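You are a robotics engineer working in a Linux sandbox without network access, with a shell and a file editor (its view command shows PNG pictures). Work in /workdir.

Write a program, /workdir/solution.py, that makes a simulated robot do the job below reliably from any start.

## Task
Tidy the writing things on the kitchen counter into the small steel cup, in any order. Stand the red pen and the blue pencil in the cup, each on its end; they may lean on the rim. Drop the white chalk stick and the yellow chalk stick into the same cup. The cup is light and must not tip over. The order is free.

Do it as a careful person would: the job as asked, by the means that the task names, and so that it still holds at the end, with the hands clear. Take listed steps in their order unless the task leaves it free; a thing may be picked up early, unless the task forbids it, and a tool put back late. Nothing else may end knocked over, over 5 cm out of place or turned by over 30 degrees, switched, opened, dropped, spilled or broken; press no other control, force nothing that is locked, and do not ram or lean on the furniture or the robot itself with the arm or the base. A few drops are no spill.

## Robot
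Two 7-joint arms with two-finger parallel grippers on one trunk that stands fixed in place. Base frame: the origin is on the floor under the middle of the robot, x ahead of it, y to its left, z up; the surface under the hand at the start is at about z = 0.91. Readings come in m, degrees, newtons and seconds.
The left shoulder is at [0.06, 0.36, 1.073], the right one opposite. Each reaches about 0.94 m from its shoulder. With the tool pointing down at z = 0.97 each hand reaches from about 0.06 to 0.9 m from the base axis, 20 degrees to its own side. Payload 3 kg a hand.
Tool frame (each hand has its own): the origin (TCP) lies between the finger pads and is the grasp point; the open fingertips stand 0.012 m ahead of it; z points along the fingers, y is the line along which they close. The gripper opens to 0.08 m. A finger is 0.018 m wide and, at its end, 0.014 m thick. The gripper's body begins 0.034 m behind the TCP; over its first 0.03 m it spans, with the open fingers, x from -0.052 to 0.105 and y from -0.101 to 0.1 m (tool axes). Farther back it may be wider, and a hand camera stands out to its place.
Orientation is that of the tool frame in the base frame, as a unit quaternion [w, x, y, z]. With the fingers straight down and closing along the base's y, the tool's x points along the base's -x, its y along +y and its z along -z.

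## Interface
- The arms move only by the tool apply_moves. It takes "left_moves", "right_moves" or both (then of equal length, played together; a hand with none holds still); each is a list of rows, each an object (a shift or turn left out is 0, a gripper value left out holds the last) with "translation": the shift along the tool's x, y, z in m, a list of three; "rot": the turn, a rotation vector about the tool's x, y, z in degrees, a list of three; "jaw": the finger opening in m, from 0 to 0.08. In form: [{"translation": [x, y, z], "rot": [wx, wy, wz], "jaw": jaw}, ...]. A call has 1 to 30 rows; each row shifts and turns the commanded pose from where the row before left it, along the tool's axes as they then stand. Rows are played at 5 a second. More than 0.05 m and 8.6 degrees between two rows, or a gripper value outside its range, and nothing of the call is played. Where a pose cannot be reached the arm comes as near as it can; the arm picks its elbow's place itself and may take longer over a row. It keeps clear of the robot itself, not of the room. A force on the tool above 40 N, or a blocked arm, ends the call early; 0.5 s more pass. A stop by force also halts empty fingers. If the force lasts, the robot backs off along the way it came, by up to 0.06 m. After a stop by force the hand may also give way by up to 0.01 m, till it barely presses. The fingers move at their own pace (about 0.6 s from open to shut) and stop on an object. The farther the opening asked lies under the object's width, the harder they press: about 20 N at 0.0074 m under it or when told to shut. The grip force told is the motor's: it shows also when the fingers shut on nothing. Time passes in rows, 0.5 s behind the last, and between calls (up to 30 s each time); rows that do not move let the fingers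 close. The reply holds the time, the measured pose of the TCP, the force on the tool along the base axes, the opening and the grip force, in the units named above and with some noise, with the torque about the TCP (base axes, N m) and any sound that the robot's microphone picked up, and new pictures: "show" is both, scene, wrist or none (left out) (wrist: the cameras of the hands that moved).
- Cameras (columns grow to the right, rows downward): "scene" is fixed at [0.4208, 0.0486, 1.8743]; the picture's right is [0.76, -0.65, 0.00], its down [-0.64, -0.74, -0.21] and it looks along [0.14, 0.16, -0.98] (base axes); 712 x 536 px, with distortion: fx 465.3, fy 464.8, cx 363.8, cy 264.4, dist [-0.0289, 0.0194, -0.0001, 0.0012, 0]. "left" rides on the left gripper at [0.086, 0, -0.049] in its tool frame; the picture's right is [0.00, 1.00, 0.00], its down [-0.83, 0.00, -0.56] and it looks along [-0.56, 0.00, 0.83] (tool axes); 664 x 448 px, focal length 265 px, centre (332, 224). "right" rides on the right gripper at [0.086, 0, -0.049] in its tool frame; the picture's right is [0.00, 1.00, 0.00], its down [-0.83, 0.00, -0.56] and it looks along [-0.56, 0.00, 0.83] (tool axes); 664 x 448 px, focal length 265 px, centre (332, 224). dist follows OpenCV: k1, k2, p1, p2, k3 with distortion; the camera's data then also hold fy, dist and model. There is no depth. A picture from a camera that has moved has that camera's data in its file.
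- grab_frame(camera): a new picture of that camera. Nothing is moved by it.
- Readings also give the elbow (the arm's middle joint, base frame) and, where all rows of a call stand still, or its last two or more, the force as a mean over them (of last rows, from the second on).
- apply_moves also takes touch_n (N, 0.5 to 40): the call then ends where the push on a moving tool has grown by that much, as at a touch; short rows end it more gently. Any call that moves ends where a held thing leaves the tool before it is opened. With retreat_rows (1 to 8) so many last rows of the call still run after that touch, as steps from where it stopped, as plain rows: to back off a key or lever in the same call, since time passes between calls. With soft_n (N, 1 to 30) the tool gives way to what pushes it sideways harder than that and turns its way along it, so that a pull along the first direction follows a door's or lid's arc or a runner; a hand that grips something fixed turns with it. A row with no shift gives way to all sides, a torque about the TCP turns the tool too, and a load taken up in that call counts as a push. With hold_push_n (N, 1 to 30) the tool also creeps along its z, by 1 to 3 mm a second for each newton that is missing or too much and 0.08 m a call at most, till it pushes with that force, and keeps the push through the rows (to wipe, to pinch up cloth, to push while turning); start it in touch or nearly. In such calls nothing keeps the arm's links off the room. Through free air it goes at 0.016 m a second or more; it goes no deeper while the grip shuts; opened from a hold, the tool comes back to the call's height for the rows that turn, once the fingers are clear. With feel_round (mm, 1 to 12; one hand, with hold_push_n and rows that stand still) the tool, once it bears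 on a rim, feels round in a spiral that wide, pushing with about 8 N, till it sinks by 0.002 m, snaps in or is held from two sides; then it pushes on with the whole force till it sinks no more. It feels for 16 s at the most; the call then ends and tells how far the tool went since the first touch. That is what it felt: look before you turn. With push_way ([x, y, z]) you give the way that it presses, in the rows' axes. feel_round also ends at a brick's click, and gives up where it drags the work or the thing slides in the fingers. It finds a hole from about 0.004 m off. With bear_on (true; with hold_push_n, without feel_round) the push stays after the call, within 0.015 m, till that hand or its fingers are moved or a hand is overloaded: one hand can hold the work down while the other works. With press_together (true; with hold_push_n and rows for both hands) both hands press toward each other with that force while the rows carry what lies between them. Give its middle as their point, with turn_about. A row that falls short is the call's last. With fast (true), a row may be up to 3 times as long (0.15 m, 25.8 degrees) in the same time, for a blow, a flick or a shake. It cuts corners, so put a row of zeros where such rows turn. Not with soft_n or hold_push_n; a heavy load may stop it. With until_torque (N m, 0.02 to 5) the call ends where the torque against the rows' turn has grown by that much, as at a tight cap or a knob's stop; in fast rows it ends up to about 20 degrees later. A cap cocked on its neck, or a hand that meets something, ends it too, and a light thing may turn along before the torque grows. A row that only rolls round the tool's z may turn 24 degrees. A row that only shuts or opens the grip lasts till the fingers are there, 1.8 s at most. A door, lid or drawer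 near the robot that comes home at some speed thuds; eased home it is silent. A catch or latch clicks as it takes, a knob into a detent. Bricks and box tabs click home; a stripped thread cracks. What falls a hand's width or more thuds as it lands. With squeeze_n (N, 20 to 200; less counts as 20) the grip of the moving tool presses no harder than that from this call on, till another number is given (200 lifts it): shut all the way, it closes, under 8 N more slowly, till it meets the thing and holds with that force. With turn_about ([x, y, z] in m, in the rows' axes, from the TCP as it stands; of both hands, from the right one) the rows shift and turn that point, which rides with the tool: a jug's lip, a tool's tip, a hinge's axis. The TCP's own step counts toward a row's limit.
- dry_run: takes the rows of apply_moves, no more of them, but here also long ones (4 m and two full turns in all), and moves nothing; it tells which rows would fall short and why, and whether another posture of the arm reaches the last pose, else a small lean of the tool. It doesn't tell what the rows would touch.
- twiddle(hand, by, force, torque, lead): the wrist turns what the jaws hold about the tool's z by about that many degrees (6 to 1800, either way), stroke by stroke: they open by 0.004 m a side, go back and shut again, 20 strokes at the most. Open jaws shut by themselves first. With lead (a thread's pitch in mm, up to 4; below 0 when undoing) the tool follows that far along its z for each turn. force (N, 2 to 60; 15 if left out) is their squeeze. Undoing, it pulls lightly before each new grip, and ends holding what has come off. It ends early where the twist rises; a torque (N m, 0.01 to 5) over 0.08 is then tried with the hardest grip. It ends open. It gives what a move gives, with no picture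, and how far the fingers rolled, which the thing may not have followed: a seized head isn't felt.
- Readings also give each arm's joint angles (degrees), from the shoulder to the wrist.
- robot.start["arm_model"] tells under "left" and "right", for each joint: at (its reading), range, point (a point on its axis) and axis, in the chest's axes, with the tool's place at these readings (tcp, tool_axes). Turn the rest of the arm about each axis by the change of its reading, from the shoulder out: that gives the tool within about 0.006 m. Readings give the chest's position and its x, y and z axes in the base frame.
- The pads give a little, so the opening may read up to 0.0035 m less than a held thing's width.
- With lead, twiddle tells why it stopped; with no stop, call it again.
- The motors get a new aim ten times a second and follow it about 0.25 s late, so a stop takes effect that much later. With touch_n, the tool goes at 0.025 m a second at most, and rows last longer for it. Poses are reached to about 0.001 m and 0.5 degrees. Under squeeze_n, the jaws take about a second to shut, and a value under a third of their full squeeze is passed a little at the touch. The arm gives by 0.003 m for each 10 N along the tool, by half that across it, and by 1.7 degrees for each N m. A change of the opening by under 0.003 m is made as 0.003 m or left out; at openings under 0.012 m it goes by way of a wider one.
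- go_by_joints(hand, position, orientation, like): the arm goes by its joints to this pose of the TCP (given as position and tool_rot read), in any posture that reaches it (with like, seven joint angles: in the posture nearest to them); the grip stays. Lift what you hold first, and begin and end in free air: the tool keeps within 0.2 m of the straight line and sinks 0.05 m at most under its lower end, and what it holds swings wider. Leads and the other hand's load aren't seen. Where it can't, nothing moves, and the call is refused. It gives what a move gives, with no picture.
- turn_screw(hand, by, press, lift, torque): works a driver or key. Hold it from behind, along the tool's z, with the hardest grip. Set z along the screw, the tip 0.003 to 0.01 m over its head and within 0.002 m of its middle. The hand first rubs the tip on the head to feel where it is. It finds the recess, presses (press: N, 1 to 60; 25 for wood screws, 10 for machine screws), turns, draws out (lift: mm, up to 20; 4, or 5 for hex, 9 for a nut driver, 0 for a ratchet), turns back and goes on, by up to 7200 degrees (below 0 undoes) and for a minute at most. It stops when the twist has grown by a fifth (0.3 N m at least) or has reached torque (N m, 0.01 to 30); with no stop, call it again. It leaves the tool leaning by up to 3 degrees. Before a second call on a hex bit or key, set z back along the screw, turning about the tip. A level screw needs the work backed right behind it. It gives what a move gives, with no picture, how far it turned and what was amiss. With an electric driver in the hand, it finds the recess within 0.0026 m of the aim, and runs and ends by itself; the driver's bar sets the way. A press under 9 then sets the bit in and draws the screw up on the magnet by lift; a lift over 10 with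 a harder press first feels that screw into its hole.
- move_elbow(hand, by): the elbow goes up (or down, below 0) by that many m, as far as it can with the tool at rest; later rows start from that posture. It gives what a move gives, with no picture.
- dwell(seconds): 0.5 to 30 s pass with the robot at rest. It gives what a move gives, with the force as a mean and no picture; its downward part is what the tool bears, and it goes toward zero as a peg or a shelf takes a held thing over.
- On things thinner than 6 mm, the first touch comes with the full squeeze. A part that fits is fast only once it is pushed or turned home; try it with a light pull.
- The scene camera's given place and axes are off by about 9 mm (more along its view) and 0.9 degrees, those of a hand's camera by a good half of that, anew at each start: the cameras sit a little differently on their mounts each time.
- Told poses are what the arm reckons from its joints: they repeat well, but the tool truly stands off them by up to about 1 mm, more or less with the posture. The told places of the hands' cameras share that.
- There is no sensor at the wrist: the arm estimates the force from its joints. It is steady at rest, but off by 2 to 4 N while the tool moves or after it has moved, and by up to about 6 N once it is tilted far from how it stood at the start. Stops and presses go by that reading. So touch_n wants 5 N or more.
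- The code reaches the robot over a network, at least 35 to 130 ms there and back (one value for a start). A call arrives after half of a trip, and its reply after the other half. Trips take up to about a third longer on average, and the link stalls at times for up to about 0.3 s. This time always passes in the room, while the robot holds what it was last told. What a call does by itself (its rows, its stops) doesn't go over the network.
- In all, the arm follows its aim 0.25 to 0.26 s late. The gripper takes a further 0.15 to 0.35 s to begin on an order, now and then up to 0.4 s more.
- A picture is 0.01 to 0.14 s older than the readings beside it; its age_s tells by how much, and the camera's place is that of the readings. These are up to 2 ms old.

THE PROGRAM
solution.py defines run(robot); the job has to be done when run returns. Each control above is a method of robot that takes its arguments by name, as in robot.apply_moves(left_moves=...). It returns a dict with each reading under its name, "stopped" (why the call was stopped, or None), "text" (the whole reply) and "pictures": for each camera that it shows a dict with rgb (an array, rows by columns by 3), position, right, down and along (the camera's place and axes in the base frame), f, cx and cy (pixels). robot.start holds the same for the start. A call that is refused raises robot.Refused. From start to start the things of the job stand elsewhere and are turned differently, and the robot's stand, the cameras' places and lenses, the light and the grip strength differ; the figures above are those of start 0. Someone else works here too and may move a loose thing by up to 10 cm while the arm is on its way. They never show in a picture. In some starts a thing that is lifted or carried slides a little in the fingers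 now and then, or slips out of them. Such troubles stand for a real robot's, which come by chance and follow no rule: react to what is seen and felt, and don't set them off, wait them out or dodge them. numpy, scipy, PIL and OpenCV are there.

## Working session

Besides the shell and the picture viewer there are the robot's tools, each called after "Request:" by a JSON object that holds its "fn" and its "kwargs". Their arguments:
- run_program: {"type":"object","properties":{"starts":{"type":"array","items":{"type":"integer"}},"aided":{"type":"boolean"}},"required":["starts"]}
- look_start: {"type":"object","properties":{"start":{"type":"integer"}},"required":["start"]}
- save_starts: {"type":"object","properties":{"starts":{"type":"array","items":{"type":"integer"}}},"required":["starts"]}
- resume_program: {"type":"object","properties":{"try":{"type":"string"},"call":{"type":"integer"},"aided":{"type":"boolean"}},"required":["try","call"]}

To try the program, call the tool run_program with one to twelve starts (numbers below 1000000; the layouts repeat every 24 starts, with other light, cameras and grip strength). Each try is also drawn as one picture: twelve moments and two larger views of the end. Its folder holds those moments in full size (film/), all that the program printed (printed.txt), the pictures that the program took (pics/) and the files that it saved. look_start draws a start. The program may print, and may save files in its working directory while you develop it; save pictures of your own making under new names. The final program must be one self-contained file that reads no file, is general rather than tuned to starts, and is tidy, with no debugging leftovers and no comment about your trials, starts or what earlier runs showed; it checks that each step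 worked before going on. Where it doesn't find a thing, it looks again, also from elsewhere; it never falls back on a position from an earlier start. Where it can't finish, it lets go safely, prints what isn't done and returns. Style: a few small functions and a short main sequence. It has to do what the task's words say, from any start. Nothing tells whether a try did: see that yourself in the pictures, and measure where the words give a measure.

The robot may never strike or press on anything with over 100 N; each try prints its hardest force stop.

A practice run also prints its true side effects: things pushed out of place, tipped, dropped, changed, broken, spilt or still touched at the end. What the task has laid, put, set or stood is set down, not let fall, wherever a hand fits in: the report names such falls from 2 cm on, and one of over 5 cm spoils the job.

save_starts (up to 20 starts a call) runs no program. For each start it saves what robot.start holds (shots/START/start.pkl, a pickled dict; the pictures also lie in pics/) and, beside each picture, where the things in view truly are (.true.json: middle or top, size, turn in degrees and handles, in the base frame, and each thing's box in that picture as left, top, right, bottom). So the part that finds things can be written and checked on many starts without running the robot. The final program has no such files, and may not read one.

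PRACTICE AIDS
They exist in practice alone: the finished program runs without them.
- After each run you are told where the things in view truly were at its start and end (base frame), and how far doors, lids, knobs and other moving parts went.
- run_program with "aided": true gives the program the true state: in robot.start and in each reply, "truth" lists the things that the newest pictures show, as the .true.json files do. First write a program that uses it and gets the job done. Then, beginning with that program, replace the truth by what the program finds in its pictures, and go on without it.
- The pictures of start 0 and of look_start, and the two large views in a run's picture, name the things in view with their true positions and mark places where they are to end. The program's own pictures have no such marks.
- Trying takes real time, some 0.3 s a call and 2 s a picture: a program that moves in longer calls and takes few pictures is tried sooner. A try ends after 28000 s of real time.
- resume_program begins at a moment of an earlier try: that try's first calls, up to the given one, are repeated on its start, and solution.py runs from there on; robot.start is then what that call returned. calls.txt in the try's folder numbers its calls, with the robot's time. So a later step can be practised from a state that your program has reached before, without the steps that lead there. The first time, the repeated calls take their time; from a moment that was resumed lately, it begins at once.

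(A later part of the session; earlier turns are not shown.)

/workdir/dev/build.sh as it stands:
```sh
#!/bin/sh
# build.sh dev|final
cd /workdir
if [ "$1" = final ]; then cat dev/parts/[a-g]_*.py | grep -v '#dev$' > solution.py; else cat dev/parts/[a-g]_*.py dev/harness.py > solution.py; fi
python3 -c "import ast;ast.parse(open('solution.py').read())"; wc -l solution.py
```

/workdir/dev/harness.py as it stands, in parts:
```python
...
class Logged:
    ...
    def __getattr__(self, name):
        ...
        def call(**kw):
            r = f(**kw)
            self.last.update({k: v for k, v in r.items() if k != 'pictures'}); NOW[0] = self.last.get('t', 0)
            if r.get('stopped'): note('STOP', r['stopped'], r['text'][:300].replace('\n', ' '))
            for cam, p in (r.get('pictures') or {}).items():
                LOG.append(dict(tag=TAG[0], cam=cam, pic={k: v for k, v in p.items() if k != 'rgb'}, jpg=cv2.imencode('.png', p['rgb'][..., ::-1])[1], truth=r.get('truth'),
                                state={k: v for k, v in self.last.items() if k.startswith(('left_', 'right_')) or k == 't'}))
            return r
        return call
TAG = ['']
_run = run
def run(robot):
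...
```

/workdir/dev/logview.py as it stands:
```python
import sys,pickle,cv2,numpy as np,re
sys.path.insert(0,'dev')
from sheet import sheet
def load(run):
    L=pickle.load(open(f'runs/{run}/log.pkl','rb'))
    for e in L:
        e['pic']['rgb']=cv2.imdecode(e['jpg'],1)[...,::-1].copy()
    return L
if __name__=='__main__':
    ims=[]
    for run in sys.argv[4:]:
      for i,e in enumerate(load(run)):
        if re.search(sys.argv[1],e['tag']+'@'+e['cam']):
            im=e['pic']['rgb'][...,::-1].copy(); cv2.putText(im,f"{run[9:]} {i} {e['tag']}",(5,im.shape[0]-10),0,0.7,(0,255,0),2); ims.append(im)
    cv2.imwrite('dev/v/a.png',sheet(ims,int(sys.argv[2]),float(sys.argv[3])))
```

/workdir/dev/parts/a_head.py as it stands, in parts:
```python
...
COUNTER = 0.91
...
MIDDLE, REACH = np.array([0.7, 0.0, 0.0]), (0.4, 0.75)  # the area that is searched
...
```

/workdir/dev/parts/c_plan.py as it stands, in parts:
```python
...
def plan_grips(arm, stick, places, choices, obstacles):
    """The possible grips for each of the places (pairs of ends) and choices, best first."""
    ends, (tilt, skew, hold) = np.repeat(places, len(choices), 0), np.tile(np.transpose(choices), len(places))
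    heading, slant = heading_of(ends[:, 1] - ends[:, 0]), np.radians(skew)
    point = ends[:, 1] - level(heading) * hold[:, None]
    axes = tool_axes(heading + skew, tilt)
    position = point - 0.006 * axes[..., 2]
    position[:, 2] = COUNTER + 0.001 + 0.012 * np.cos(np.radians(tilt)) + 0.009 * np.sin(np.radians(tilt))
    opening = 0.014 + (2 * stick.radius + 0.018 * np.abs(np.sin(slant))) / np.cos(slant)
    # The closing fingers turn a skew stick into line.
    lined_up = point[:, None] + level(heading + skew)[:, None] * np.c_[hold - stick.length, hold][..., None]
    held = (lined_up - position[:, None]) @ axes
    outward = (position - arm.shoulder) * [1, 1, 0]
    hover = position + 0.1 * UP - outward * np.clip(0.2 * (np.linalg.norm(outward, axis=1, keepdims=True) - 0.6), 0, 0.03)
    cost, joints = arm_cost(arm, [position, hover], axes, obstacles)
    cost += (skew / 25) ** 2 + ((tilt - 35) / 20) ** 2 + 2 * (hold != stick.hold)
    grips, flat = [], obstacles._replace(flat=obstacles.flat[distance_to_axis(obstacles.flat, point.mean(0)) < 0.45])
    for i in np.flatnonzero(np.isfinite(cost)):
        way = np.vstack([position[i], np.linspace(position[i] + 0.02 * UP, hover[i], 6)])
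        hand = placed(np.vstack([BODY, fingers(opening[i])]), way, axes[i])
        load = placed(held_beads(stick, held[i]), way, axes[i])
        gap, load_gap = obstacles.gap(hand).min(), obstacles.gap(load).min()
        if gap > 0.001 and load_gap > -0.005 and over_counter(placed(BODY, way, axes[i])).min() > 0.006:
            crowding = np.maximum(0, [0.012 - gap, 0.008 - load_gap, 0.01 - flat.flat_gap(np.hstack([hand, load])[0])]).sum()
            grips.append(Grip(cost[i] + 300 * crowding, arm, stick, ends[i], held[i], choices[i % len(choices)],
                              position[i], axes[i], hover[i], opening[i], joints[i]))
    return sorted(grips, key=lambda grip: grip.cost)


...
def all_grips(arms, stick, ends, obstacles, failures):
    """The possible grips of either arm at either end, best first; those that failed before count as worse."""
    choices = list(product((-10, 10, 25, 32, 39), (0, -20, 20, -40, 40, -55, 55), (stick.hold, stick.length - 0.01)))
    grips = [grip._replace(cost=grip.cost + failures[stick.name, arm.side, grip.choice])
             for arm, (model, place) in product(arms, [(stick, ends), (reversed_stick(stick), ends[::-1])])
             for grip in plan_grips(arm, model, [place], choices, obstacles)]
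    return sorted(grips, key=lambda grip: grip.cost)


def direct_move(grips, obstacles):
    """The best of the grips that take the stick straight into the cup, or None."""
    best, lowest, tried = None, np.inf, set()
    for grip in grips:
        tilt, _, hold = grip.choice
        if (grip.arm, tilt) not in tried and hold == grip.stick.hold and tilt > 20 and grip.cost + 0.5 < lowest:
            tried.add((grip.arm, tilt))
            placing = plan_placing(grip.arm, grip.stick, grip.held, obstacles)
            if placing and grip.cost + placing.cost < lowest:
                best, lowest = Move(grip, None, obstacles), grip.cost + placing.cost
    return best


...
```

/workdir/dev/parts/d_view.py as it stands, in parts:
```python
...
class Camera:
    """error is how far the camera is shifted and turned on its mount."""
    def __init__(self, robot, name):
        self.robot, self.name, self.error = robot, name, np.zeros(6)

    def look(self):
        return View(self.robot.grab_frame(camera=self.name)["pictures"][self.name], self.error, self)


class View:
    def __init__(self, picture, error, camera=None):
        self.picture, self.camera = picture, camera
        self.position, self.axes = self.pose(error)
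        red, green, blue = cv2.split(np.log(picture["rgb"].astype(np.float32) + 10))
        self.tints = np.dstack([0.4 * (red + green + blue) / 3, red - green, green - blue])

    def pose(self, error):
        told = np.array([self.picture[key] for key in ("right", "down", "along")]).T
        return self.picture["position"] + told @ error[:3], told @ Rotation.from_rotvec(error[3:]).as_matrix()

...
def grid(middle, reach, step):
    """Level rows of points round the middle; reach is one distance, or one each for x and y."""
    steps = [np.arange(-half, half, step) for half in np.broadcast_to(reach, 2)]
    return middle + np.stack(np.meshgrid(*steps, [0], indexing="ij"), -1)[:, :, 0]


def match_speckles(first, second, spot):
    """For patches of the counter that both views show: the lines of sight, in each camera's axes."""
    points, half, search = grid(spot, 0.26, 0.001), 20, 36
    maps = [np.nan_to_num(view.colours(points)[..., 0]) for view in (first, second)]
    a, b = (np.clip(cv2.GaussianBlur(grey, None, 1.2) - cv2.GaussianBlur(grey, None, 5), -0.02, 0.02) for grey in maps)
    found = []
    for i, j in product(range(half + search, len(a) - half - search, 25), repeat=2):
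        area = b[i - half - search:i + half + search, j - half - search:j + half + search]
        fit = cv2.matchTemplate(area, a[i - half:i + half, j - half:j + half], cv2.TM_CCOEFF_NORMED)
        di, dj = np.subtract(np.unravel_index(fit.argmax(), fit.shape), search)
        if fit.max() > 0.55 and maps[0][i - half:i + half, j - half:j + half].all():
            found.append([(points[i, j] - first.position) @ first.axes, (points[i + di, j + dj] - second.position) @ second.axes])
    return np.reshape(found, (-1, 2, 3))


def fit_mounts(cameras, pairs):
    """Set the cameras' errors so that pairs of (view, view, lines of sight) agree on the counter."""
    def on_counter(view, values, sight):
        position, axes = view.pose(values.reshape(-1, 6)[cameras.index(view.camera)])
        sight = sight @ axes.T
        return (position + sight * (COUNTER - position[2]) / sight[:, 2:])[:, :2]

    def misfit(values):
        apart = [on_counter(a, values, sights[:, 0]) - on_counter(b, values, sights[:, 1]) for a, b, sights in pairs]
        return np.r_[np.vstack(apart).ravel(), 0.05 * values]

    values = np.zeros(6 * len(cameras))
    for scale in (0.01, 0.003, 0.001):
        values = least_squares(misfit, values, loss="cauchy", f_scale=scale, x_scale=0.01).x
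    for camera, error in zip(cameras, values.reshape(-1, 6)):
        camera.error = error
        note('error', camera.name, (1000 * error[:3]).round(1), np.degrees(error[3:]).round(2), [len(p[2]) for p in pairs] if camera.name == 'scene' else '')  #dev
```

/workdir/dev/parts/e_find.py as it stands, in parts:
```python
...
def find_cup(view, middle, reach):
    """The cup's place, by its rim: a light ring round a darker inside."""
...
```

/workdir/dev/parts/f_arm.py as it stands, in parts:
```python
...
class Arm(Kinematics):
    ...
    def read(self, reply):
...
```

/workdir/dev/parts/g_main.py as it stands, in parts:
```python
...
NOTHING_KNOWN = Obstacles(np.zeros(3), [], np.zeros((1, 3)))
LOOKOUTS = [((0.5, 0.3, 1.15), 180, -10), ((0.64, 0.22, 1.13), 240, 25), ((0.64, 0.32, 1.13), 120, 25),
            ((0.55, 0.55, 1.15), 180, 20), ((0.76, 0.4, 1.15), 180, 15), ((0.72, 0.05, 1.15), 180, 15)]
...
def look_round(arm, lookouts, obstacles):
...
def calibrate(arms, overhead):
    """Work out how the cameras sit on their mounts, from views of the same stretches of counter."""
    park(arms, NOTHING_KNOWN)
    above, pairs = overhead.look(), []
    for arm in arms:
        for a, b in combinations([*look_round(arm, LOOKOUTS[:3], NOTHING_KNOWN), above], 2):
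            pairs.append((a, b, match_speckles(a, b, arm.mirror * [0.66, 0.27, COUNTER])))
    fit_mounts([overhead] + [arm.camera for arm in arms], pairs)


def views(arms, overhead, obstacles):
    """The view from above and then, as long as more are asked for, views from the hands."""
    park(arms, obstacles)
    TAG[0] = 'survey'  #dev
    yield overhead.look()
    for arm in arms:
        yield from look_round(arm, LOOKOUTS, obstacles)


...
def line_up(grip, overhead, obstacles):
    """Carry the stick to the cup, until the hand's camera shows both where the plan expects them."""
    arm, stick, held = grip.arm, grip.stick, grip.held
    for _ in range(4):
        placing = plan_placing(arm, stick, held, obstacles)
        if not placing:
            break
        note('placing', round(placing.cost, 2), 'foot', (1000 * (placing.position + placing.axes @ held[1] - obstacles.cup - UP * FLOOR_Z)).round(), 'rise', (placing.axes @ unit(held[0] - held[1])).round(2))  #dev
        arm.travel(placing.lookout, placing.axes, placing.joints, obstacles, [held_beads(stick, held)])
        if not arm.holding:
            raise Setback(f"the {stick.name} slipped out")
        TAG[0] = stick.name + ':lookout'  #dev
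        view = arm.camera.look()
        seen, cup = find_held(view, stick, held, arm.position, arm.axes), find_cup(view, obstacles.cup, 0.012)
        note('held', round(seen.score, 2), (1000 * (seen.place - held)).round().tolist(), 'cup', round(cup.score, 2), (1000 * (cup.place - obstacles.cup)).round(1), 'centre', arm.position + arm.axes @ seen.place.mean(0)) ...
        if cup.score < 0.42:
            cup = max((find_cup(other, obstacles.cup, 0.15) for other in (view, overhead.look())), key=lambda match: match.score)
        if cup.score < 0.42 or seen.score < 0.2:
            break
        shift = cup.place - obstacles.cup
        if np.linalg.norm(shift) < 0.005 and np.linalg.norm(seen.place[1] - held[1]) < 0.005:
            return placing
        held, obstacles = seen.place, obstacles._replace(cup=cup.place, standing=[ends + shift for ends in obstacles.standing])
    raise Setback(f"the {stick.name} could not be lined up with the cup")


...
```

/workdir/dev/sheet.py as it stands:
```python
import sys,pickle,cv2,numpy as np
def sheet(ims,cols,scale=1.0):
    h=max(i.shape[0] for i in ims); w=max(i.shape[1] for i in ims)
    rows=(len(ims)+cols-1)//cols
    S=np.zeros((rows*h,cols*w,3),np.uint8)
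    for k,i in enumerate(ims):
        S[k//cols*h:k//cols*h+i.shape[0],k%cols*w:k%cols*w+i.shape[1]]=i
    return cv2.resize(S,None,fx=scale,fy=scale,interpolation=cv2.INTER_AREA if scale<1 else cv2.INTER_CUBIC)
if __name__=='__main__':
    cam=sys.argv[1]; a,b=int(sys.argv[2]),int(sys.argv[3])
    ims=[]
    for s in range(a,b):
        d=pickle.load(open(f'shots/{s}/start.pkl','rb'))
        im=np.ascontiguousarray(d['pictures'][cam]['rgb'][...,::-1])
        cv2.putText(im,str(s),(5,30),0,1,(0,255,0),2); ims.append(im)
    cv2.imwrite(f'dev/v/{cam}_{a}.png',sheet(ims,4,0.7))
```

```bash
cd /workdir; grep -v -E 'lying|standing|travel|cup \[' runs/008_start19/notes.txt | tail -22; grep -E 'lying white' runs/008_start19/notes.txt | tail -3; echo; grep -h -E 'STOP|REFUSED|posture' runs/008_*/notes.txt | cut -c1-200 | head -30; python3 dev/logview.py 'white chalk:.*' 2 1 runs/008_start19
```

```text
[22 t=178] follow right err [-0.1  0.5  0.6] 0.4 w 0.0099 ([-0.2, -0.5, -1.1], 17.2) [ 45.  44. -43.  82.  17.  24.  19.]
[23 t=178] held 0.68 [[-0.0, 1.0, -0.0], [-0.0, 0.0, -0.0]] cup 0.56 [3.9 6.8 0. ] centre [ 0.8738 -0.195   1.0472]
[23 t=178] placing 1.75 foot [-7. 18. 55.] rise [ 0.26 -0.04  0.97]
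[23 t=181] follow right err [ 0.2 -0.5 -0.1] 0.2 w 0.0099 ([1.3, -1.5, -1.1], 17.9) [ 45.  45. -42.  80.  18.  25.  18.]
[24 t=181] held 0.72 [[-0.0, -0.0, -0.0], [-0.0, -0.0, -0.0]] cup 0.53 [ 0.3 -0.3  0. ] centre [ 0.878  -0.1899  1.0463]
[24 t=183] follow right err [-0.9 -0.2  0.5] 0.4 w 0.0099 ([0.0, -1.7, -1.4], 17.9) [ 37.  52. -39.  67.  19.  29.  18.]
[24 t=185] follow right err [ 1.   0.5 -0.1] 0.3 w 0.0099 ([0.2, -0.1, 1.0], 18.2) [ 38.  53. -38.  71.  19.  25.  19.]
[25 t=188] follow right err [-0.6  0.1  0.1] 0.2 w 0.0218 ([-0.4, -2.5, -0.4], 0.0) [ 53.  37. -48.  88.  15.  26.  20.]
[25 t=195] follow right err [ 0.4 -1.5 -1.1] 0.3 w 0.0218 ([1.0, -0.8, 0.0], 0.0) [ 37. -62. -33. 125. -31. 109.   9.]
[25 t=195] posture [ 37. -62. -33. 125. -31. 109.   9.]
[25 t=198] posture now [-31. -44.  -0. 128.  -0.  95. -31.] [ 0.32   -0.5201  1.27  ]
[26 t=198] MOVE white chalk left (39, -40, 0.065) 5.8 RELAY
[26 t=214] follow left err [ 0.5  1.2 -0.9] 0.3 w 0.0424 ([-1.2, 2.6, 0.2], 0.1) [   4.   56.   31.   58.  -50.   38. -142.]
[27 t=214] hover 0.91 [-4.2 -3.1  0. ]
[27 t=216] follow left err [ 0.6 -0.1  0.1] 0.3 w 0.0424 ([-0.7, 2.9, 0.4], 0.1) [  10.   71.   27.   41.  -51.   37. -143.]
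[27 t=217] follow left err [0.4 0.3 0.6] 0.4 w 0.0424 ([-1.0, 2.9, 1.4], 0.0) [  10.   72.   27.   41.  -51.   36. -143.]
[28 t=217] still white chalk 0.83 [1.3 1.8]
[28 t=220] shut 0.0 ([-0.5, 3.1, 1.3], 0.7) [0.4 0.4 0.4]
[28 t=223] follow left err [-0.5  0.5  0.1] 0.1 w 0.0416 ([-0.8, 1.1, -0.8], 0.1) [   5.   55.   29.   60.  -50.   38. -140.]
[28 t=223] SETBACK the grip missed the white chalk [0.8809 0.0497 1.0261]
[28 t=231] follow left err [-0.3 -0.8 -0.9] 0.3 w 0.0416 ([1.5, 0.4, -0.1], 0.0) [-30. -44.  -1. 128.  -1.  95. -31.]
[29 t=231] cpu 34.113201172000004
[20 t=147] lying white chalk 0.88 [0.9378 0.0574 0.915 ] 33.0
[26 t=198] lying white chalk 0.88 [0.9376 0.0574 0.915 ] 33.0
[29 t=231] lying white chalk 0.87 [0.9783 0.0513 0.915 ] 19.0

[0 t=6] posture [ 11. -50. -24. 127. -18. 100.  -8.]
[0 t=8] posture now [-31. -43.  -0. 128.   0.  95. -32.] [0.3199 0.5196 1.2699]
[12 t=90] posture [ 19. -53. -27. 127. -22. 102.  -3.]
[12 t=92] posture now [-31. -43.  -0. 128.  -0.  96. -31.] [ 0.3199 -0.5198  1.2699]
[18 t=144] posture [ -2. -46. -17. 128. -13.  98. -16.]
[18 t=146] posture now [-31. -44.  -0. 128.  -0.  95. -31.] [0.3198 0.5198 1.2701]
[21 t=165] STOP stopped in row 3 (right hand): the held thing left the tool; the commanded pose is now the measured one t: 164.8 left_position: [0.32, 0.5199, 1.27] left_tool_rot: [-0.001, -0.002, 1.0
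[21 t=176] posture [  4. -48. -20. 128. -15.  98. -12.]
[21 t=177] posture now [-31. -43.  -0. 128.  -0.  95. -32.] [ 0.3208 -0.52    1.2701]
[29 t=237] STOP stopped in row 8 (right hand): the held thing left the tool; the commanded pose is now the measured one t: 237.0 left_position: [0.3202, 0.5198, 1.2701] left_tool_rot: [-0.001, -0.002,
[0 t=6] posture [ -2. -47. -17. 128. -13.  97. -16.]
[0 t=7] posture now [-31. -44.  -0. 128.  -0.  95. -31.] [0.3199 0.52   1.2701]
[0 t=10] posture [ -5. -46. -15. 128. -11.  97. -18.]
[0 t=12] posture now [-31. -43.  -0. 128.  -0.  95. -31.] [ 0.3203 -0.5201  1.2697]
[12 t=92] posture [ 46. -67. -35. 124. -35. 114.  15.]
[12 t=95] posture now [-31. -43.  -0. 128.  -0.  95. -32.] [ 0.3198 -0.5202  1.2699]
[22 t=177] posture [-60. -46.  17. 127.  12.  98. -47.]
[22 t=179] posture now [-31. -44.  -0. 128.  -0.  95. -31.] [ 0.3201 -0.5205  1.2702]
[27 t=220] posture [ -4. -46. -16. 127. -12.  97. -17.]
[27 t=222] posture now [-31. -44.  -0. 128.  -0.  95. -31.] [0.3201 0.5196 1.2698]
[0 t=3] posture [ -6. -46. -15. 128. -11.  97. -18.]
[0 t=5] posture now [-31. -43.  -0. 128.  -0.  95. -31.] [0.3199 0.5199 1.2701]
[0 t=10] posture [ 14. -51. -25. 127. -20. 101.  -6.]
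[0 t=12] posture now [-31. -44.  -0. 128.  -0.  95. -32.] [ 0.3199 -0.5199  1.2702]
[12 t=94] posture [  6. -49. -22. 127. -16.  99. -11.]
[12 t=96] posture now [-31. -44.  -0. 128.  -0.  95. -31.] [ 0.3204 -0.5197  1.2698]
[18 t=143] posture [-139.   64.  146.  124.  -32.  112.   12.]
[18 t=149] posture now [-31. -43.  -0. 128.  -0.  95. -32.] [0.3202 0.5202 1.2704]
[23 t=188] posture [  6. -49. -22. 127. -16.  99. -11.]
[23 t=190] posture now [-31. -43.  -0. 128.  -0.  95. -31.] [0.3202 0.5202 1.2698]Traceback (most recent call last):
  File "/workdir/dev/logview.py", line 12, in <module>
    for i,e in enumerate(load(run)):
                         ~~~~^^^^^
  File "/workdir/dev/logview.py", line 5, in load
    L=pickle.load(open(f'runs/{run}/log.pkl','rb'))
                  ~~~~^^^^^^^^^^^^^^^^^^^^^^^^^^^^
FileNotFoundError: [Errno 2] No such file or directory: 'runs/runs/008_start19/log.pkl'
```

```bash
cd /workdir; python3 dev/logview.py 'white chalk:.*' 2 1 008_start19; grep -E 'error' runs/008_start19/notes.txt; grep -l -- '-139' runs/008_*/notes.txt; cat > dev/t_acc.py <<'E'
# truth vs estimates per logged picture
exec(open('dev/lib.py').read())
np.set_printoptions(precision=4,suppress=True)
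for i,e in enumerate(load(sys.argv[1])):
    if i>=int(sys.argv[2]) and i<=int(sys.argv[3]): print(i,e['tag'],e['cam'],round(e['state']['t']),[(t['name'][:6],np.round(t['centre'],4).tolist(),round(t['yaw'])) for t in e['truth'] or [] if 'centre' in t and 'spoon' not in t['name']])
E
python3 dev/t_acc.py 008_start19 25 28
```

```text
[7 t=50] error scene [12.6 61.3 -4.1] [ 1.57  0.27 -0.4 ] [237, 236, 19, 221, 30, 24, 245, 248, 131, 211, 157, 55]
[7 t=50] error left [-1.6 -3.3 -6.5] [-0.24  0.8  -0.06] 
[7 t=50] error right [-0.5  4.   6.7] [ 0.11 -0.03  0.01] 
runs/008_start14/notes.txt
25 survey scene 198 [('pen', [0.916, -0.22, 0.971], -4), ('pencil', [0.928, -0.213, 0.979], 174), ('chalk ', [0.933, 0.055, 0.915], -56), ('ground', [0.903, -0.212, 0.948], -150), ('chalk ', [0.916, -0.2, 0.95], 80)]
26 white chalk:hover left 214 [('pen', [0.916, -0.22, 0.971], -4), ('pencil', [0.928, -0.213, 0.979], 174), ('chalk ', [0.933, 0.055, 0.915], -56), ('ground', [0.903, -0.212, 0.948], -150), ('chalk ', [0.916, -0.2, 0.95], 80)]
27 white chalk:down left 217 [('pen', [0.916, -0.22, 0.971], -4), ('pencil', [0.928, -0.213, 0.979], 174), ('chalk ', [0.933, 0.055, 0.915], -56), ('ground', [0.903, -0.212, 0.948], -150), ('chalk ', [0.916, -0.2, 0.95], 80)]
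28 survey scene 231 [('pen', [0.916, -0.22, 0.971], -4), ('pencil', [0.928, -0.213, 0.979], 174), ('chalk ', [0.973, 0.05, 0.915], -71), ('ground', [0.903, -0.212, 0.948], -150), ('chalk ', [0.916, -0.2, 0.95], 80)]
```

View /workdir/dev/v/a.png

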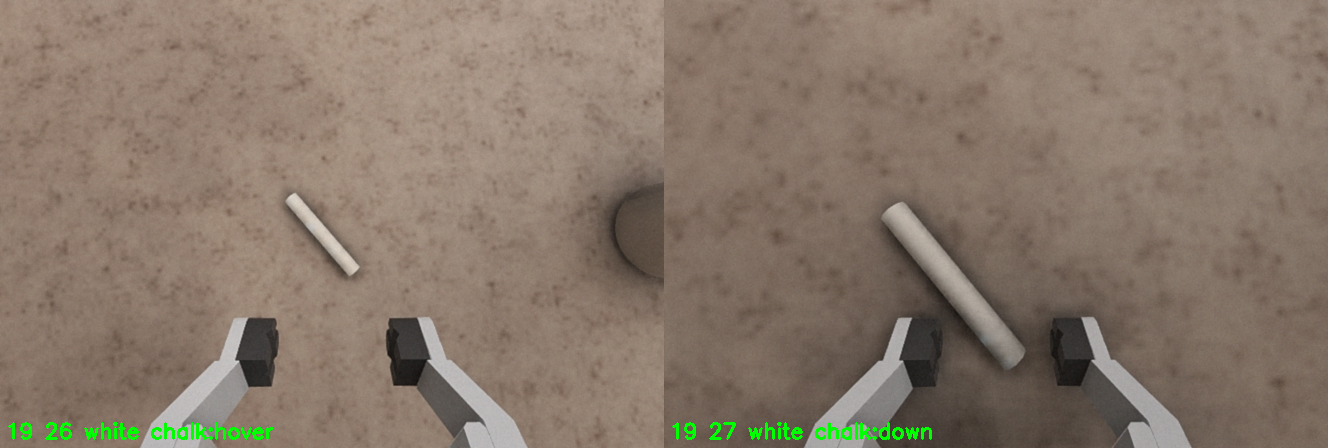

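```bash
cd /workdir; python3 - <<'E'
p='dev/parts/d_view.py'; s=open(p).read()
s=s.replace('''        return View(self.robot.grab_frame(camera=self.name)["pictures"][self.name], self.error, self)''','''        return View(self.robot.grab_frame(camera=self.name)["pictures"][self.name], self)''')
s=s.replace('''    def __init__(self, picture, error, camera=None):
        self.picture, self.camera = picture, camera
        self.position, self.axes = self.pose(error)''','''    def __init__(self, picture, camera):
        self.picture, self.camera = picture, camera
        self.position, self.axes = self.pose(camera.error)''')
s=s.replace('''def match_speckles(first, second, spot):
    """For patches of the counter that both views show: the lines of sight, in each camera's axes."""
    points, half, search = grid(spot, 0.26, 0.001), 20, 36''','''def match_speckles(first, second, spot, search):
    """For patches of the counter that both views show, up to search mm apart: the lines of sight in each camera's axes."""
    points, half = grid(spot, 0.225 + search / 1000, 0.001), 20''')
s=s.replace('''    values = np.zeros(6 * len(cameras))
''','''    values = np.concatenate([camera.error for camera in cameras])
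''')
open(p,'w').write(s)
p='dev/parts/g_main.py'; s=open(p).read()
old=s[s.index('    above, pairs = overhead.look(), []'):s.index('def views')]
new='''    above = overhead.look()
    close_ups = [list(look_round(arm, LOOKOUTS[:3], NOTHING_KNOWN)) for arm in arms]
    for search in (70, 12):
        pairs = [(a, b, match_speckles(a, b, arm.mirror * [0.66, 0.27, COUNTER], search))
                 for arm, seen in zip(arms, close_ups)
                 for a, b in combinations([View(view.picture, view.camera) for view in (*seen, above)], 2)]
        fit_mounts([overhead] + [arm.camera for arm in arms], pairs)


'''
s=s.replace(old,new); open(p,'w').write(s)

p='dev/parts/c_plan.py'; s=open(p).read()
s=s.replace("cost += (skew / 25) ** 2 + ((tilt - 35) / 20) ** 2 + 2 * (hold != stick.hold)","cost += (skew / 25) ** 2 + ((tilt - 35) / 20) ** 2 + 2 * (tilt > 40) + 2 * (hold > stick.hold)")
old=s[s.index('    choices = list(product((-10'):s.index('    grips = [grip._replace')]
new='''    choices = []
    for tilt, skew in product((-10, 10, 25, 32, 39, 45), (0, -20, 20, -40, 40, -55, 55)):
        # The end has to stick out behind the pads, or they squeeze a skew stick out.
        longest = stick.length - (0.012 + stick.radius * abs(np.sin(np.radians(skew)))) / np.cos(np.radians(skew))
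        choices += [(tilt, skew, hold) for hold in {min(stick.hold, longest), longest}]
'''
s=s.replace(old,new)
s=s.replace('''        if (grip.arm, tilt) not in tried and hold == grip.stick.hold and tilt > 20 and grip.cost + 0.5 < lowest:
            tried.add((grip.arm, tilt))''','''        if (grip.arm, tilt, hold) not in tried and hold <= grip.stick.hold and tilt > 20 and grip.cost + 0.5 < lowest:
            tried.add((grip.arm, tilt, hold))''')
open(p,'w').write(s)
E
cat > dev/t_cal2.py <<'E'
exec(open('dev/lib.py').read())
def note(*a): print('  ',*a)
for run in sys.argv[1:]:
    L=load(run); cams={n:Camera(None,n) for n in('scene','left','right')}
    V=[View(e['pic'],cams[e['cam']]) for e in L[:7]]; above=V[0]; t=time.time()
    for search in (70,12):
        pairs=[(a,b,match_speckles(a,b,np.array([0.66,.27*m,COUNTER]),search)) for m,seen in((1,V[1:4]),(-1,V[4:7])) for a,b in combinations([View(v.picture,v.camera) for v in(*seen,above)],2)]
        fit_mounts(list(cams.values()),pairs)
    v=View(L[7]['pic'],cams['scene']); c=find_cup(v,MIDDLE,REACH); tr=[t for t in L[7]['truth'] if t['name']=='grounds cup'][0]
    print(run,'cup err',1000*(c.place-tr['centre'])[:2],f'{time.time()-t:.0f}s')
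E
cat dev/logview.py | head -9; export OMP_NUM_THREADS=1 OPENBLAS_NUM_THREADS=1; python3 dev/t_cal2.py 008_start19 008_start1 & python3 dev/t_plan.py 19 17 5 >/tmp/a.txt; wait; cat /tmp/a.txt; grep -h 'error scene' runs/00[78]*/notes.txt | cut -c1-140
```

```text
import sys,pickle,cv2,numpy as np,re
sys.path.insert(0,'dev')
from sheet import sheet
def load(run):
    L=pickle.load(open(f'runs/{run}/log.pkl','rb'))
    for e in L:
        e['pic']['rgb']=cv2.imdecode(e['jpg'],1)[...,::-1].copy()
    return L
if __name__=='__main__':
   error scene [14.9 12.8 -8.7] [-1.3  0.1 -0.7] [246, 245, 235, 228, 224, 205, 249, 253, 279, 220, 244, 249]
   error left [-1.9 -1.9 -4.3] [-0.1  0.8 -0.1] 
   error right [-0.7  4.2  6.7] [0.1 0.  0. ] 
   error scene [14.6 12.3 -8.9] [-1.3  0.2 -0.7] [240, 230, 197, 214, 197, 164, 233, 233, 275, 199, 231, 237]
   error left [-1.9 -2.  -4.3] [-0.1  0.8 -0.1] 
   error right [-0.9  4.2  6.6] [0.1 0.  0. ] 
008_start19 cup err [ 1.6 -2.2] 4s
   error scene [-1.3 -9.  -1.4] [-0.5 -1.   0.8] [255, 255, 169, 229, 158, 137, 268, 256, 281, 232, 251, 243]
   error left [-3.   2.7 -4.5] [ 0.1  0.4 -0.2] 
   error right [-6.6  0.3  1.7] [-0.3  0.1 -0.2] 
   error scene [ -0.4 -10.1  -1.8] [-0.5 -1.1  0.8] [246, 244, 74, 208, 74, 53, 246, 240, 266, 221, 251, 237]
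   error left [-2.9  2.6 -4.6] [ 0.1  0.4 -0.2] 
   error right [-6.5  0.3  1.7] [-0.3  0.1 -0.3] 
008_start1 cup err [-0.5 -0.4] 4s
19 | b r(32, 0) 0.0 | r r(25, 0) 0.3 | y r(32, 0) 0.3 | w l(45, -40) 5.4 RELAY[0.74, -0.0] | w r(32, 0) 0.8 8s
17 | w l(32, 0) 0.1 RELAY[0.68, -0.05] | b r(39, 0) 0.1 | r l(25, 0) 0.3 | y r(39, 0) 0.0 | w r(39, 0) 0.1 7s
 5 | b r(32, 0) 0.0 | r l(32, 0) 0.1 | y l(39, 0) 0.1 | w l(39, 0) 0.1 7s
[7 t=48] error scene [ 5.7 -6.  -1.2] [-0.78 -0.28  0.29] [214, 225, 256, 191, 231, 216, 235, 240, 270, 208, 236, 230]
[7 t=45] error scene [  9.6  -6.6 -10.6] [-0.85  0.4   0.37] [214, 228, 224, 197, 218, 206, 241, 244, 277, 222, 246, 247]
[7 t=48] error scene [ -7.8  -2.8 -19.8] [-0.38 -0.26 -1.03] [205, 213, 200, 197, 204, 191, 238, 235, 273, 205, 236, 231]
[7 t=48] error scene [-1.1 -9.5 -1.5] [-0.49 -1.04  0.84] [248, 246, 125, 219, 123, 103, 255, 245, 274, 223, 250, 232]
[7 t=49] error scene [ -6.7   2.8 -10.3] [-0.47  0.17  0.61] [228, 235, 279, 203, 235, 227, 207, 218, 252, 187, 211, 221]
[7 t=50] error scene [ 6.8  2.9 -0.3] [-0.08 -0.1  -0.29] [215, 241, 218, 206, 217, 191, 249, 248, 273, 220, 245, 235]
[7 t=50] error scene [  9.5  -8.  -10.2] [-0.94  0.39  0.36] [217, 227, 221, 196, 222, 200, 244, 250, 279, 221, 240, 242]
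[7 t=50] error scene [12.6 61.3 -4.1] [ 1.57  0.27 -0.4 ] [237, 236, 19, 221, 30, 24, 245, 248, 131, 211, 157, 55]
[7 t=48] error scene [-7.5 -2.8 -4.1] [-0.13  0.3   0.63] [190, 190, 224, 185, 227, 212, 247, 246, 175, 221, 178, 151]
[7 t=50] error scene [ 2.3 -6.3 22.1] [ 0.34  0.03 -0.87] [182, 195, 146, 179, 158, 138, 192, 183, 193, 162, 166, 177]
[7 t=51] error scene [0.9 2.6 5.6] [-0.15 -1.45 -0.34] [216, 228, 234, 218, 222, 224, 244, 241, 259, 221, 235, 226]
[7 t=50] error scene [-0.9 -5.8 -1.7] [-0.83  0.36  0.07] [209, 203, 229, 195, 227, 225, 231, 234, 247, 199, 205, 204]
[7 t=47] error scene [11.   0.6  7.5] [-1.04  0.38 -0.16] [229, 245, 265, 212, 223, 230, 238, 240, 169, 214, 169, 142]
```

```bash
cd /workdir; grep -E 'MOVE|SETBACK|held|shut|cup \[|placing|standing' runs/008_start1/notes.txt | cut -c1-170; python3 dev/logview.py '.*:lookout|in' 4 0.5 008_start1
```

```text
[8 t=48] cup [ 0.4995 -0.0274  0.    ]
[8 t=48] MOVE blue pencil right (32, 0, 0.105) 0.0 
[10 t=68] shut 0.0061 ([-1.1, 2.0, -0.5], 29.8) [-0.3  0.   0.3]
[10 t=69] placing -0.1 foot [-8. -7.  4.] rise [ 0.34 -0.02  0.94]
[11 t=74] held 0.56 [[-0.0, -1.0, 0.0], [-0.0, -0.0, 1.0]] cup 0.74 [ 1.8 -0.3  0. ] centre [ 0.514  -0.0362  1.0919]
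[13 t=92] cup [ 0.4997 -0.0274  0.    ]
[13 t=92] standing blue pencil 0.75 [[82.0, -3.0, 135.0], [-33.0, 3.0, 3.0]]
[13 t=92] MOVE red pen left (32, 0, 0.105) 0.0 
[15 t=114] shut 0.0112 ([-0.1, -1.1, 1.1], 18.7) [-0.3 -0.3  0.1]
[15 t=116] placing 0.49 foot [-17. -17.   4.] rise [ 0.34 -0.01  0.94]
[16 t=124] held 0.57 [[9.0, -1.0, -3.0], [-11.0, -0.0, 22.0]] cup 0.74 [ 0.7 -0.4  0. ] centre [ 0.5062 -0.0457  1.0688]
[16 t=124] placing 0.48 foot [-17. -17.   4.] rise [ 0.34 -0.01  0.94]
[17 t=128] held 0.62 [[0.0, -0.0, 0.0], [0.0, 1.0, 0.0]] cup 0.75 [-0.9 -0.1  0. ] centre [ 0.4994 -0.0452  1.0763]
[19 t=146] cup [ 0.4955 -0.0298  0.    ]
[19 t=146] standing blue pencil 0.56 [[79.0, -4.0, 145.0], [-24.0, 4.0, 3.0]]
[19 t=146] standing red pen 0.75 [[56.0, -8.0, 112.0], [-35.0, -2.0, 3.0]]
[19 t=146] MOVE yellow chalk right (39, 0, 0.06) 0.1 
[21 t=163] shut 0.0096 ([-2.1, 1.1, 0.0], 20.2) [ 0.4 -0.5  0.7]
[21 t=165] STOP stopped in row 3 (right hand): the held thing left the tool; the commanded pose is now the measured one t: 164.8 left_position: [0.32, 0.5199, 1.27] left_
[21 t=165] placing 1.82 foot [-8. 18. 45.] rise [ 0.26 -0.01  0.97]
[21 t=169] SETBACK the yellow chalk slipped out [ 0.4652 -0.0112  1.0746]
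[22 t=177] cup [ 0.4955 -0.0298  0.    ]
[22 t=177] standing blue pencil 0.55 [[76.0, -4.0, 145.0], [-25.0, 3.0, 3.0]]
[22 t=177] standing red pen 0.75 [[56.0, -8.0, 112.0], [-35.0, -2.0, 3.0]]
[22 t=177] MOVE yellow chalk right (32, 0, 0.06) 0.0 
[24 t=195] shut 0.0096 ([-2.2, 1.9, -1.0], 20.3) [-0.2 -0.3  0.5]
[24 t=196] placing 1.95 foot [-5. 17. 55.] rise [ 0. -0.  1.]
[25 t=202] held 0.68 [[-0.0, -0.0, -0.0], [-0.0, -1.0, -0.0]] cup 0.56 [-0.3 -1.4  0. ] centre [ 0.4701 -0.0462  1.0461]
[27 t=215] cup [ 0.4956 -0.0298  0.    ]
[27 t=215] standing blue pencil 0.56 [[-24.0, 4.0, 3.0], [78.0, -4.0, 145.0]]
[27 t=215] standing red pen 0.61 [[56.0, -7.0, 112.0], [-35.0, -4.0, 3.0]]
[27 t=215] MOVE white chalk right (39, 0, 0.06) 0.1 
[29 t=233] shut 0.0099 ([-2.1, 0.2, 0.4], 19.5) [ 0.3 -0.2  0. ]
[29 t=234] placing 1.89 foot [-7. 17. 55.] rise [0.25 0.08 0.97]
[29 t=237] STOP stopped in row 8 (right hand): the held thing left the tool; the commanded pose is now the measured one t: 237.0 left_position: [0.3202, 0.5198, 1.2701] l
[29 t=237] SETBACK the right arm stopped short: stopped in row 8 (right hand): the held thing left the tool; the commanded pose is now the measured one [ 0.5952 -0.096   
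[30 t=243] cup [ 0.4955 -0.0298  0.    ]
[30 t=243] standing blue pencil 0.59 [[-24.0, 4.0, 3.0], [77.0, -4.0, 145.0]]
[30 t=243] standing red pen 0.62 [[56.0, -7.0, 112.0], [-35.0, -3.0, 3.0]]
[30 t=243] MOVE white chalk right (32, 0, 0.06) 0.0 
[32 t=262] shut 0.0096 ([-1.4, 0.6, -0.8], 20.5) [ 0.5 -0.  -0.1]
[32 t=263] placing 1.95 foot [-5. 17. 55.] rise [-0.  0.  1.]
[33 t=270] held 0.62 [[2.0, 0.0, 1.0], [2.0, -1.0, 1.0]] cup 0.57 [ 0.  -1.2  0. ] centre [ 0.4698 -0.0461  1.0453]
[35 t=283] cup [ 0.4956 -0.0298  0.    ]
[35 t=283] standing blue pencil 0.52 [[79.0, -5.0, 146.0], [-22.0, 6.0, 3.0]]
[35 t=283] standing red pen 0.58 [[56.0, -8.0, 112.0], [-35.0, -3.0, 3.0]]
```

View /workdir/dev/v/a.png

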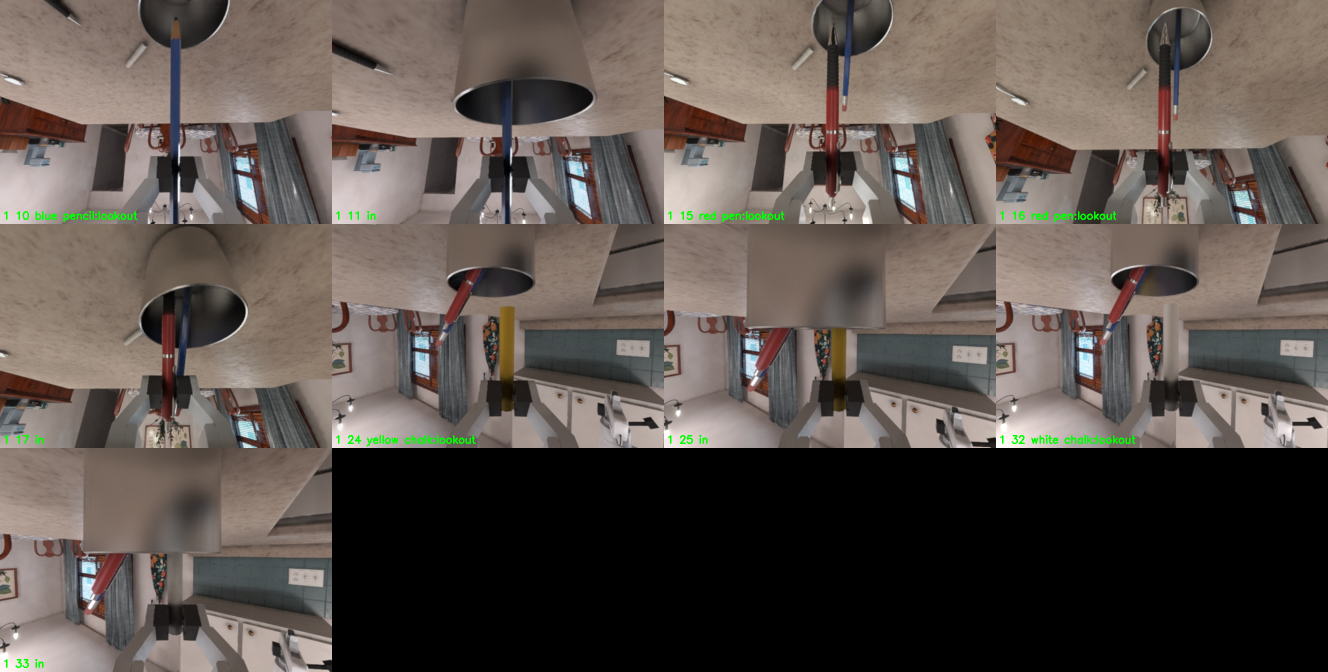

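```bash
cd /workdir; python3 dev/t_acc.py 008_start1 15 18; grep -E '^\[1[678] ' runs/008_start1/notes.txt | cut -c1-200; cat > dev/t_moves.py <<'E'
# when did the cup move (truth)?
exec(open('dev/lib.py').read())
for run in sys.argv[1:]:
    L=pickle.load(open(f'runs/{run}/log.pkl','rb')); last=None; out=[]
    for i,e in enumerate(L):
        c=[np.array(t['centre']) for t in e['truth'] or [] if t['name']=='grounds cup']
        if c:
            if last is not None and np.linalg.norm(c[0]-last)>0.0015: out.append((i,L[i-1]['tag'],e['tag'],(1000*(c[0]-last)).round().tolist()))
            last=c[0]
    print(run,out)
E
python3 dev/t_moves.py $(ls runs | grep -E '^00[78]')
```

```text
15 red pen:lookout left 124 [('pen', [0.498, -0.045, 1.075], 178), ('pencil', [0.525, -0.026, 0.979], 178), ('chalk ', [0.626, -0.108, 0.915], -131), ('ground', [0.5, -0.027, 0.948], -77), ('chalk ', [0.429, -0.315, 0.915], 84)]
16 red pen:lookout left 128 [('pen', [0.493, -0.044, 1.085], 178), ('pencil', [0.525, -0.026, 0.979], 178), ('chalk ', [0.626, -0.108, 0.915], -131), ('ground', [0.5, -0.027, 0.948], -77), ('chalk ', [0.429, -0.315, 0.915], 84)]
[16 t=124] held 0.57 [[9.0, -1.0, -3.0], [-11.0, -0.0, 22.0]] cup 0.74 [ 0.7 -0.4  0. ] centre [ 0.5062 -0.0457  1.0688]
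[16 t=124] placing 0.48 foot [-17. -17.   4.] rise [ 0.34 -0.01  0.94]
[16 t=124] travel [0 1 1 1 1 0 0 0 0 0 0] gap 21 to [ 53.  -1.  -7. 118. -24.  47.  59.]
[16 t=128] follow left err [-0.   0.2 -0.1] 0.2 w 0.0109 ([0.1, -0.4, 0.8], 17.7) [ -3.  -2.  48. 118. -22.  46.  57.]
[17 t=128] held 0.62 [[0.0, -0.0, 0.0], [0.0, 1.0, 0.0]] cup 0.75 [-0.9 -0.1  0. ] centre [ 0.4994 -0.0452  1.0763]
[17 t=130] follow left err [ 0.4 -0.1 -0.3] 0.2 w 0.0109 ([0.7, -0.7, 0.0], 17.3) [ -2.   6.  47. 112. -29.  48.  59.]
[17 t=134] follow left err [-0.4 -0.5  0.1] 0.4 w 0.0106 ([1.4, 0.0, 0.5], 18.0) [  0.   8.  45. 122. -38.  39.  71.]
[18 t=138] follow left err [ 1.1  0.4 -0.4] 0.2 w 0.0218 ([0.1, -1.1, -0.1], 0.1) [ -2. -11.  50. 125. -14.  45.  56.]
[18 t=138] travel [0 0 0 0 0 0 0 0 0 0 0 0 0 0 0 0 0 0 0 0 0 0 0 0 0 0] gap 121 to [-32. -43.  -0. 128.  -0.  95. -32.]
[18 t=144] follow left err [ 0.5  0.6 -0.3] 0.4 w 0.0218 ([-0.2, -0.3, 0.7], 0.1) [ -2. -46. -17. 128. -13.  98. -16.]
[18 t=144] posture [ -2. -46. -17. 128. -13.  98. -16.]
[18 t=146] posture now [-31. -44.  -0. 128.  -0.  95. -31.] [0.3198 0.5198 1.2701]
007_start0 []
007_start17 [(16, 'survey', 'survey', [0.0, 11.0, 0.0])]
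007_start5 []
008_start1 [(17, 'red pen:lookout', 'in', [-5.0, -2.0, 0.0])]
008_start13 []
008_start14 []
008_start17 []
008_start19 []
008_start2 []
008_start4 []
008_start6 []
008_start7 []
008_start9 []Traceback (most recent call last):
  File "/workdir/dev/t_acc.py", line 5, in <module>
    if i>=int(sys.argv[2]) and i<=int(sys.argv[3]): print(i,e['tag'],e['cam'],round(e['state']['t']),[(t['name'][:6],np.round(t['centre'],4).tolist(),round(t['yaw'])) for t in e['truth'] or [] if 'centre' in t and 'spoon' not in t['name']])
                                                                                                                                                            ~^^^^^^^
KeyError: 'yaw'
```

```bash
cd /workdir; python3 - <<'E'
p='dev/parts/g_main.py'; s=open(p).read()
s=s.replace("TAG[0] = stick.name + ':lookout'  #dev","TAG[0] = stick.name + ':lookout'; EXTRA.update(held=grip.held, prior=held, stick=tuple(stick), side=arm.side, cup=obstacles.cup, errors={c.name: c.error for c in (arm.camera, overhead)})  #dev")
open(p,'w').write(s)
p='dev/harness.py'; s=open(p).read()
s=s.replace("LOG.append(dict(tag=TAG[0],","LOG.append(dict(tag=TAG[0], extra=dict(EXTRA),").replace("TAG = ['']","TAG = ['']\nEXTRA = {}")
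open(p,'w').write(s)
E
dev/build.sh dev; cat > dev/ends.py <<'E'
import sys,glob,re
for run in sorted(glob.glob(f'runs/{sys.argv[1]}_*'),key=lambda r:int(r.split('start')[1])):
    t=open(run+'/notes.txt').read()
    print(run[5:],' '.join(m.replace('chalk ','').replace('blue ','').replace('red ','').replace('left','L').replace('right','R').replace(', ',',') for m in re.findall(r'MOVE (.*)',re.sub(r'(\.\d{3})\d+',r'\1',t.replace('np.float64','')))))
E
python3 dev/ends.py 008
```

```text
951 solution.py
008_start1 pencil R (32,0,0.105) 0.0  pen L (32,0,0.105) 0.0  yellow R (39,0,0.06) 0.1  yellow R (32,0,0.06) 0.0  white R (39,0,0.06) 0.1  white R (32,0,0.06) 0.0 
008_start2 pencil R (32,0,0.105) 0.0  pen L (39,0,0.105) 0.3  yellow L (32,-40,0.06) 2.7  white L (32,0,0.06) 0.0 
008_start4 pencil R (32,0,0.105) 0.3  pen L (32,0,0.105) 0.0  yellow R (39,20,0.06) 0.8  yellow R (32,-20,0.06) 1.1  white L (32,0,0.06) 0.6 
008_start6 pencil L (32,0,0.105) 0.0  pencil R (32,0,0.105) 0.0  pen L (39,0,0.105) 0.1  yellow L (39,0,0.06) 0.3  white L (39,0,0.06) 2.7 
008_start7 pencil R (32,0,0.105) 0.1  pen L (25,0,0.105) 2.6  yellow L (39,0,0.06) 0.1  white L (39,-20,0.06) 3.2 
008_start9 pencil R (32,0,0.105) 0.0  pen L (32,0,0.105) 0.0  pen L (39,0,0.105) 0.0  yellow R (39,0,0.06) 0.1  white R (39,0,0.06) 0.5 
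008_start13 pencil R (25,0,0.105) 0.5  pen L (32,0,0.105) 0.0  yellow R (39,0,0.06) 0.1  white L (39,0,0.06) 0.0 
008_start14 pencil R (32,0,0.105) 0.0  pen L (25,-20,0.105) 1.4  yellow L (39,-40,0.06) 2.6  white L (39,0,0.06) 0.6 
008_start17 white L (32,0,0.06) 0.6 RELAY pencil R (39,0,0.105) 0.1  pen L (25,0,0.105) 0.3  pen L (32,20,0.105) 0.8  yellow R (39,0,0.06) 0.0  white R (39,0,0.06) 0.1 
008_start19 pencil R (32,0,0.105) 0.0  pen R (25,0,0.105) 0.3  yellow R (32,0,0.06) 0.3  white L (39,-40,0.065) 5.8 RELAY
```

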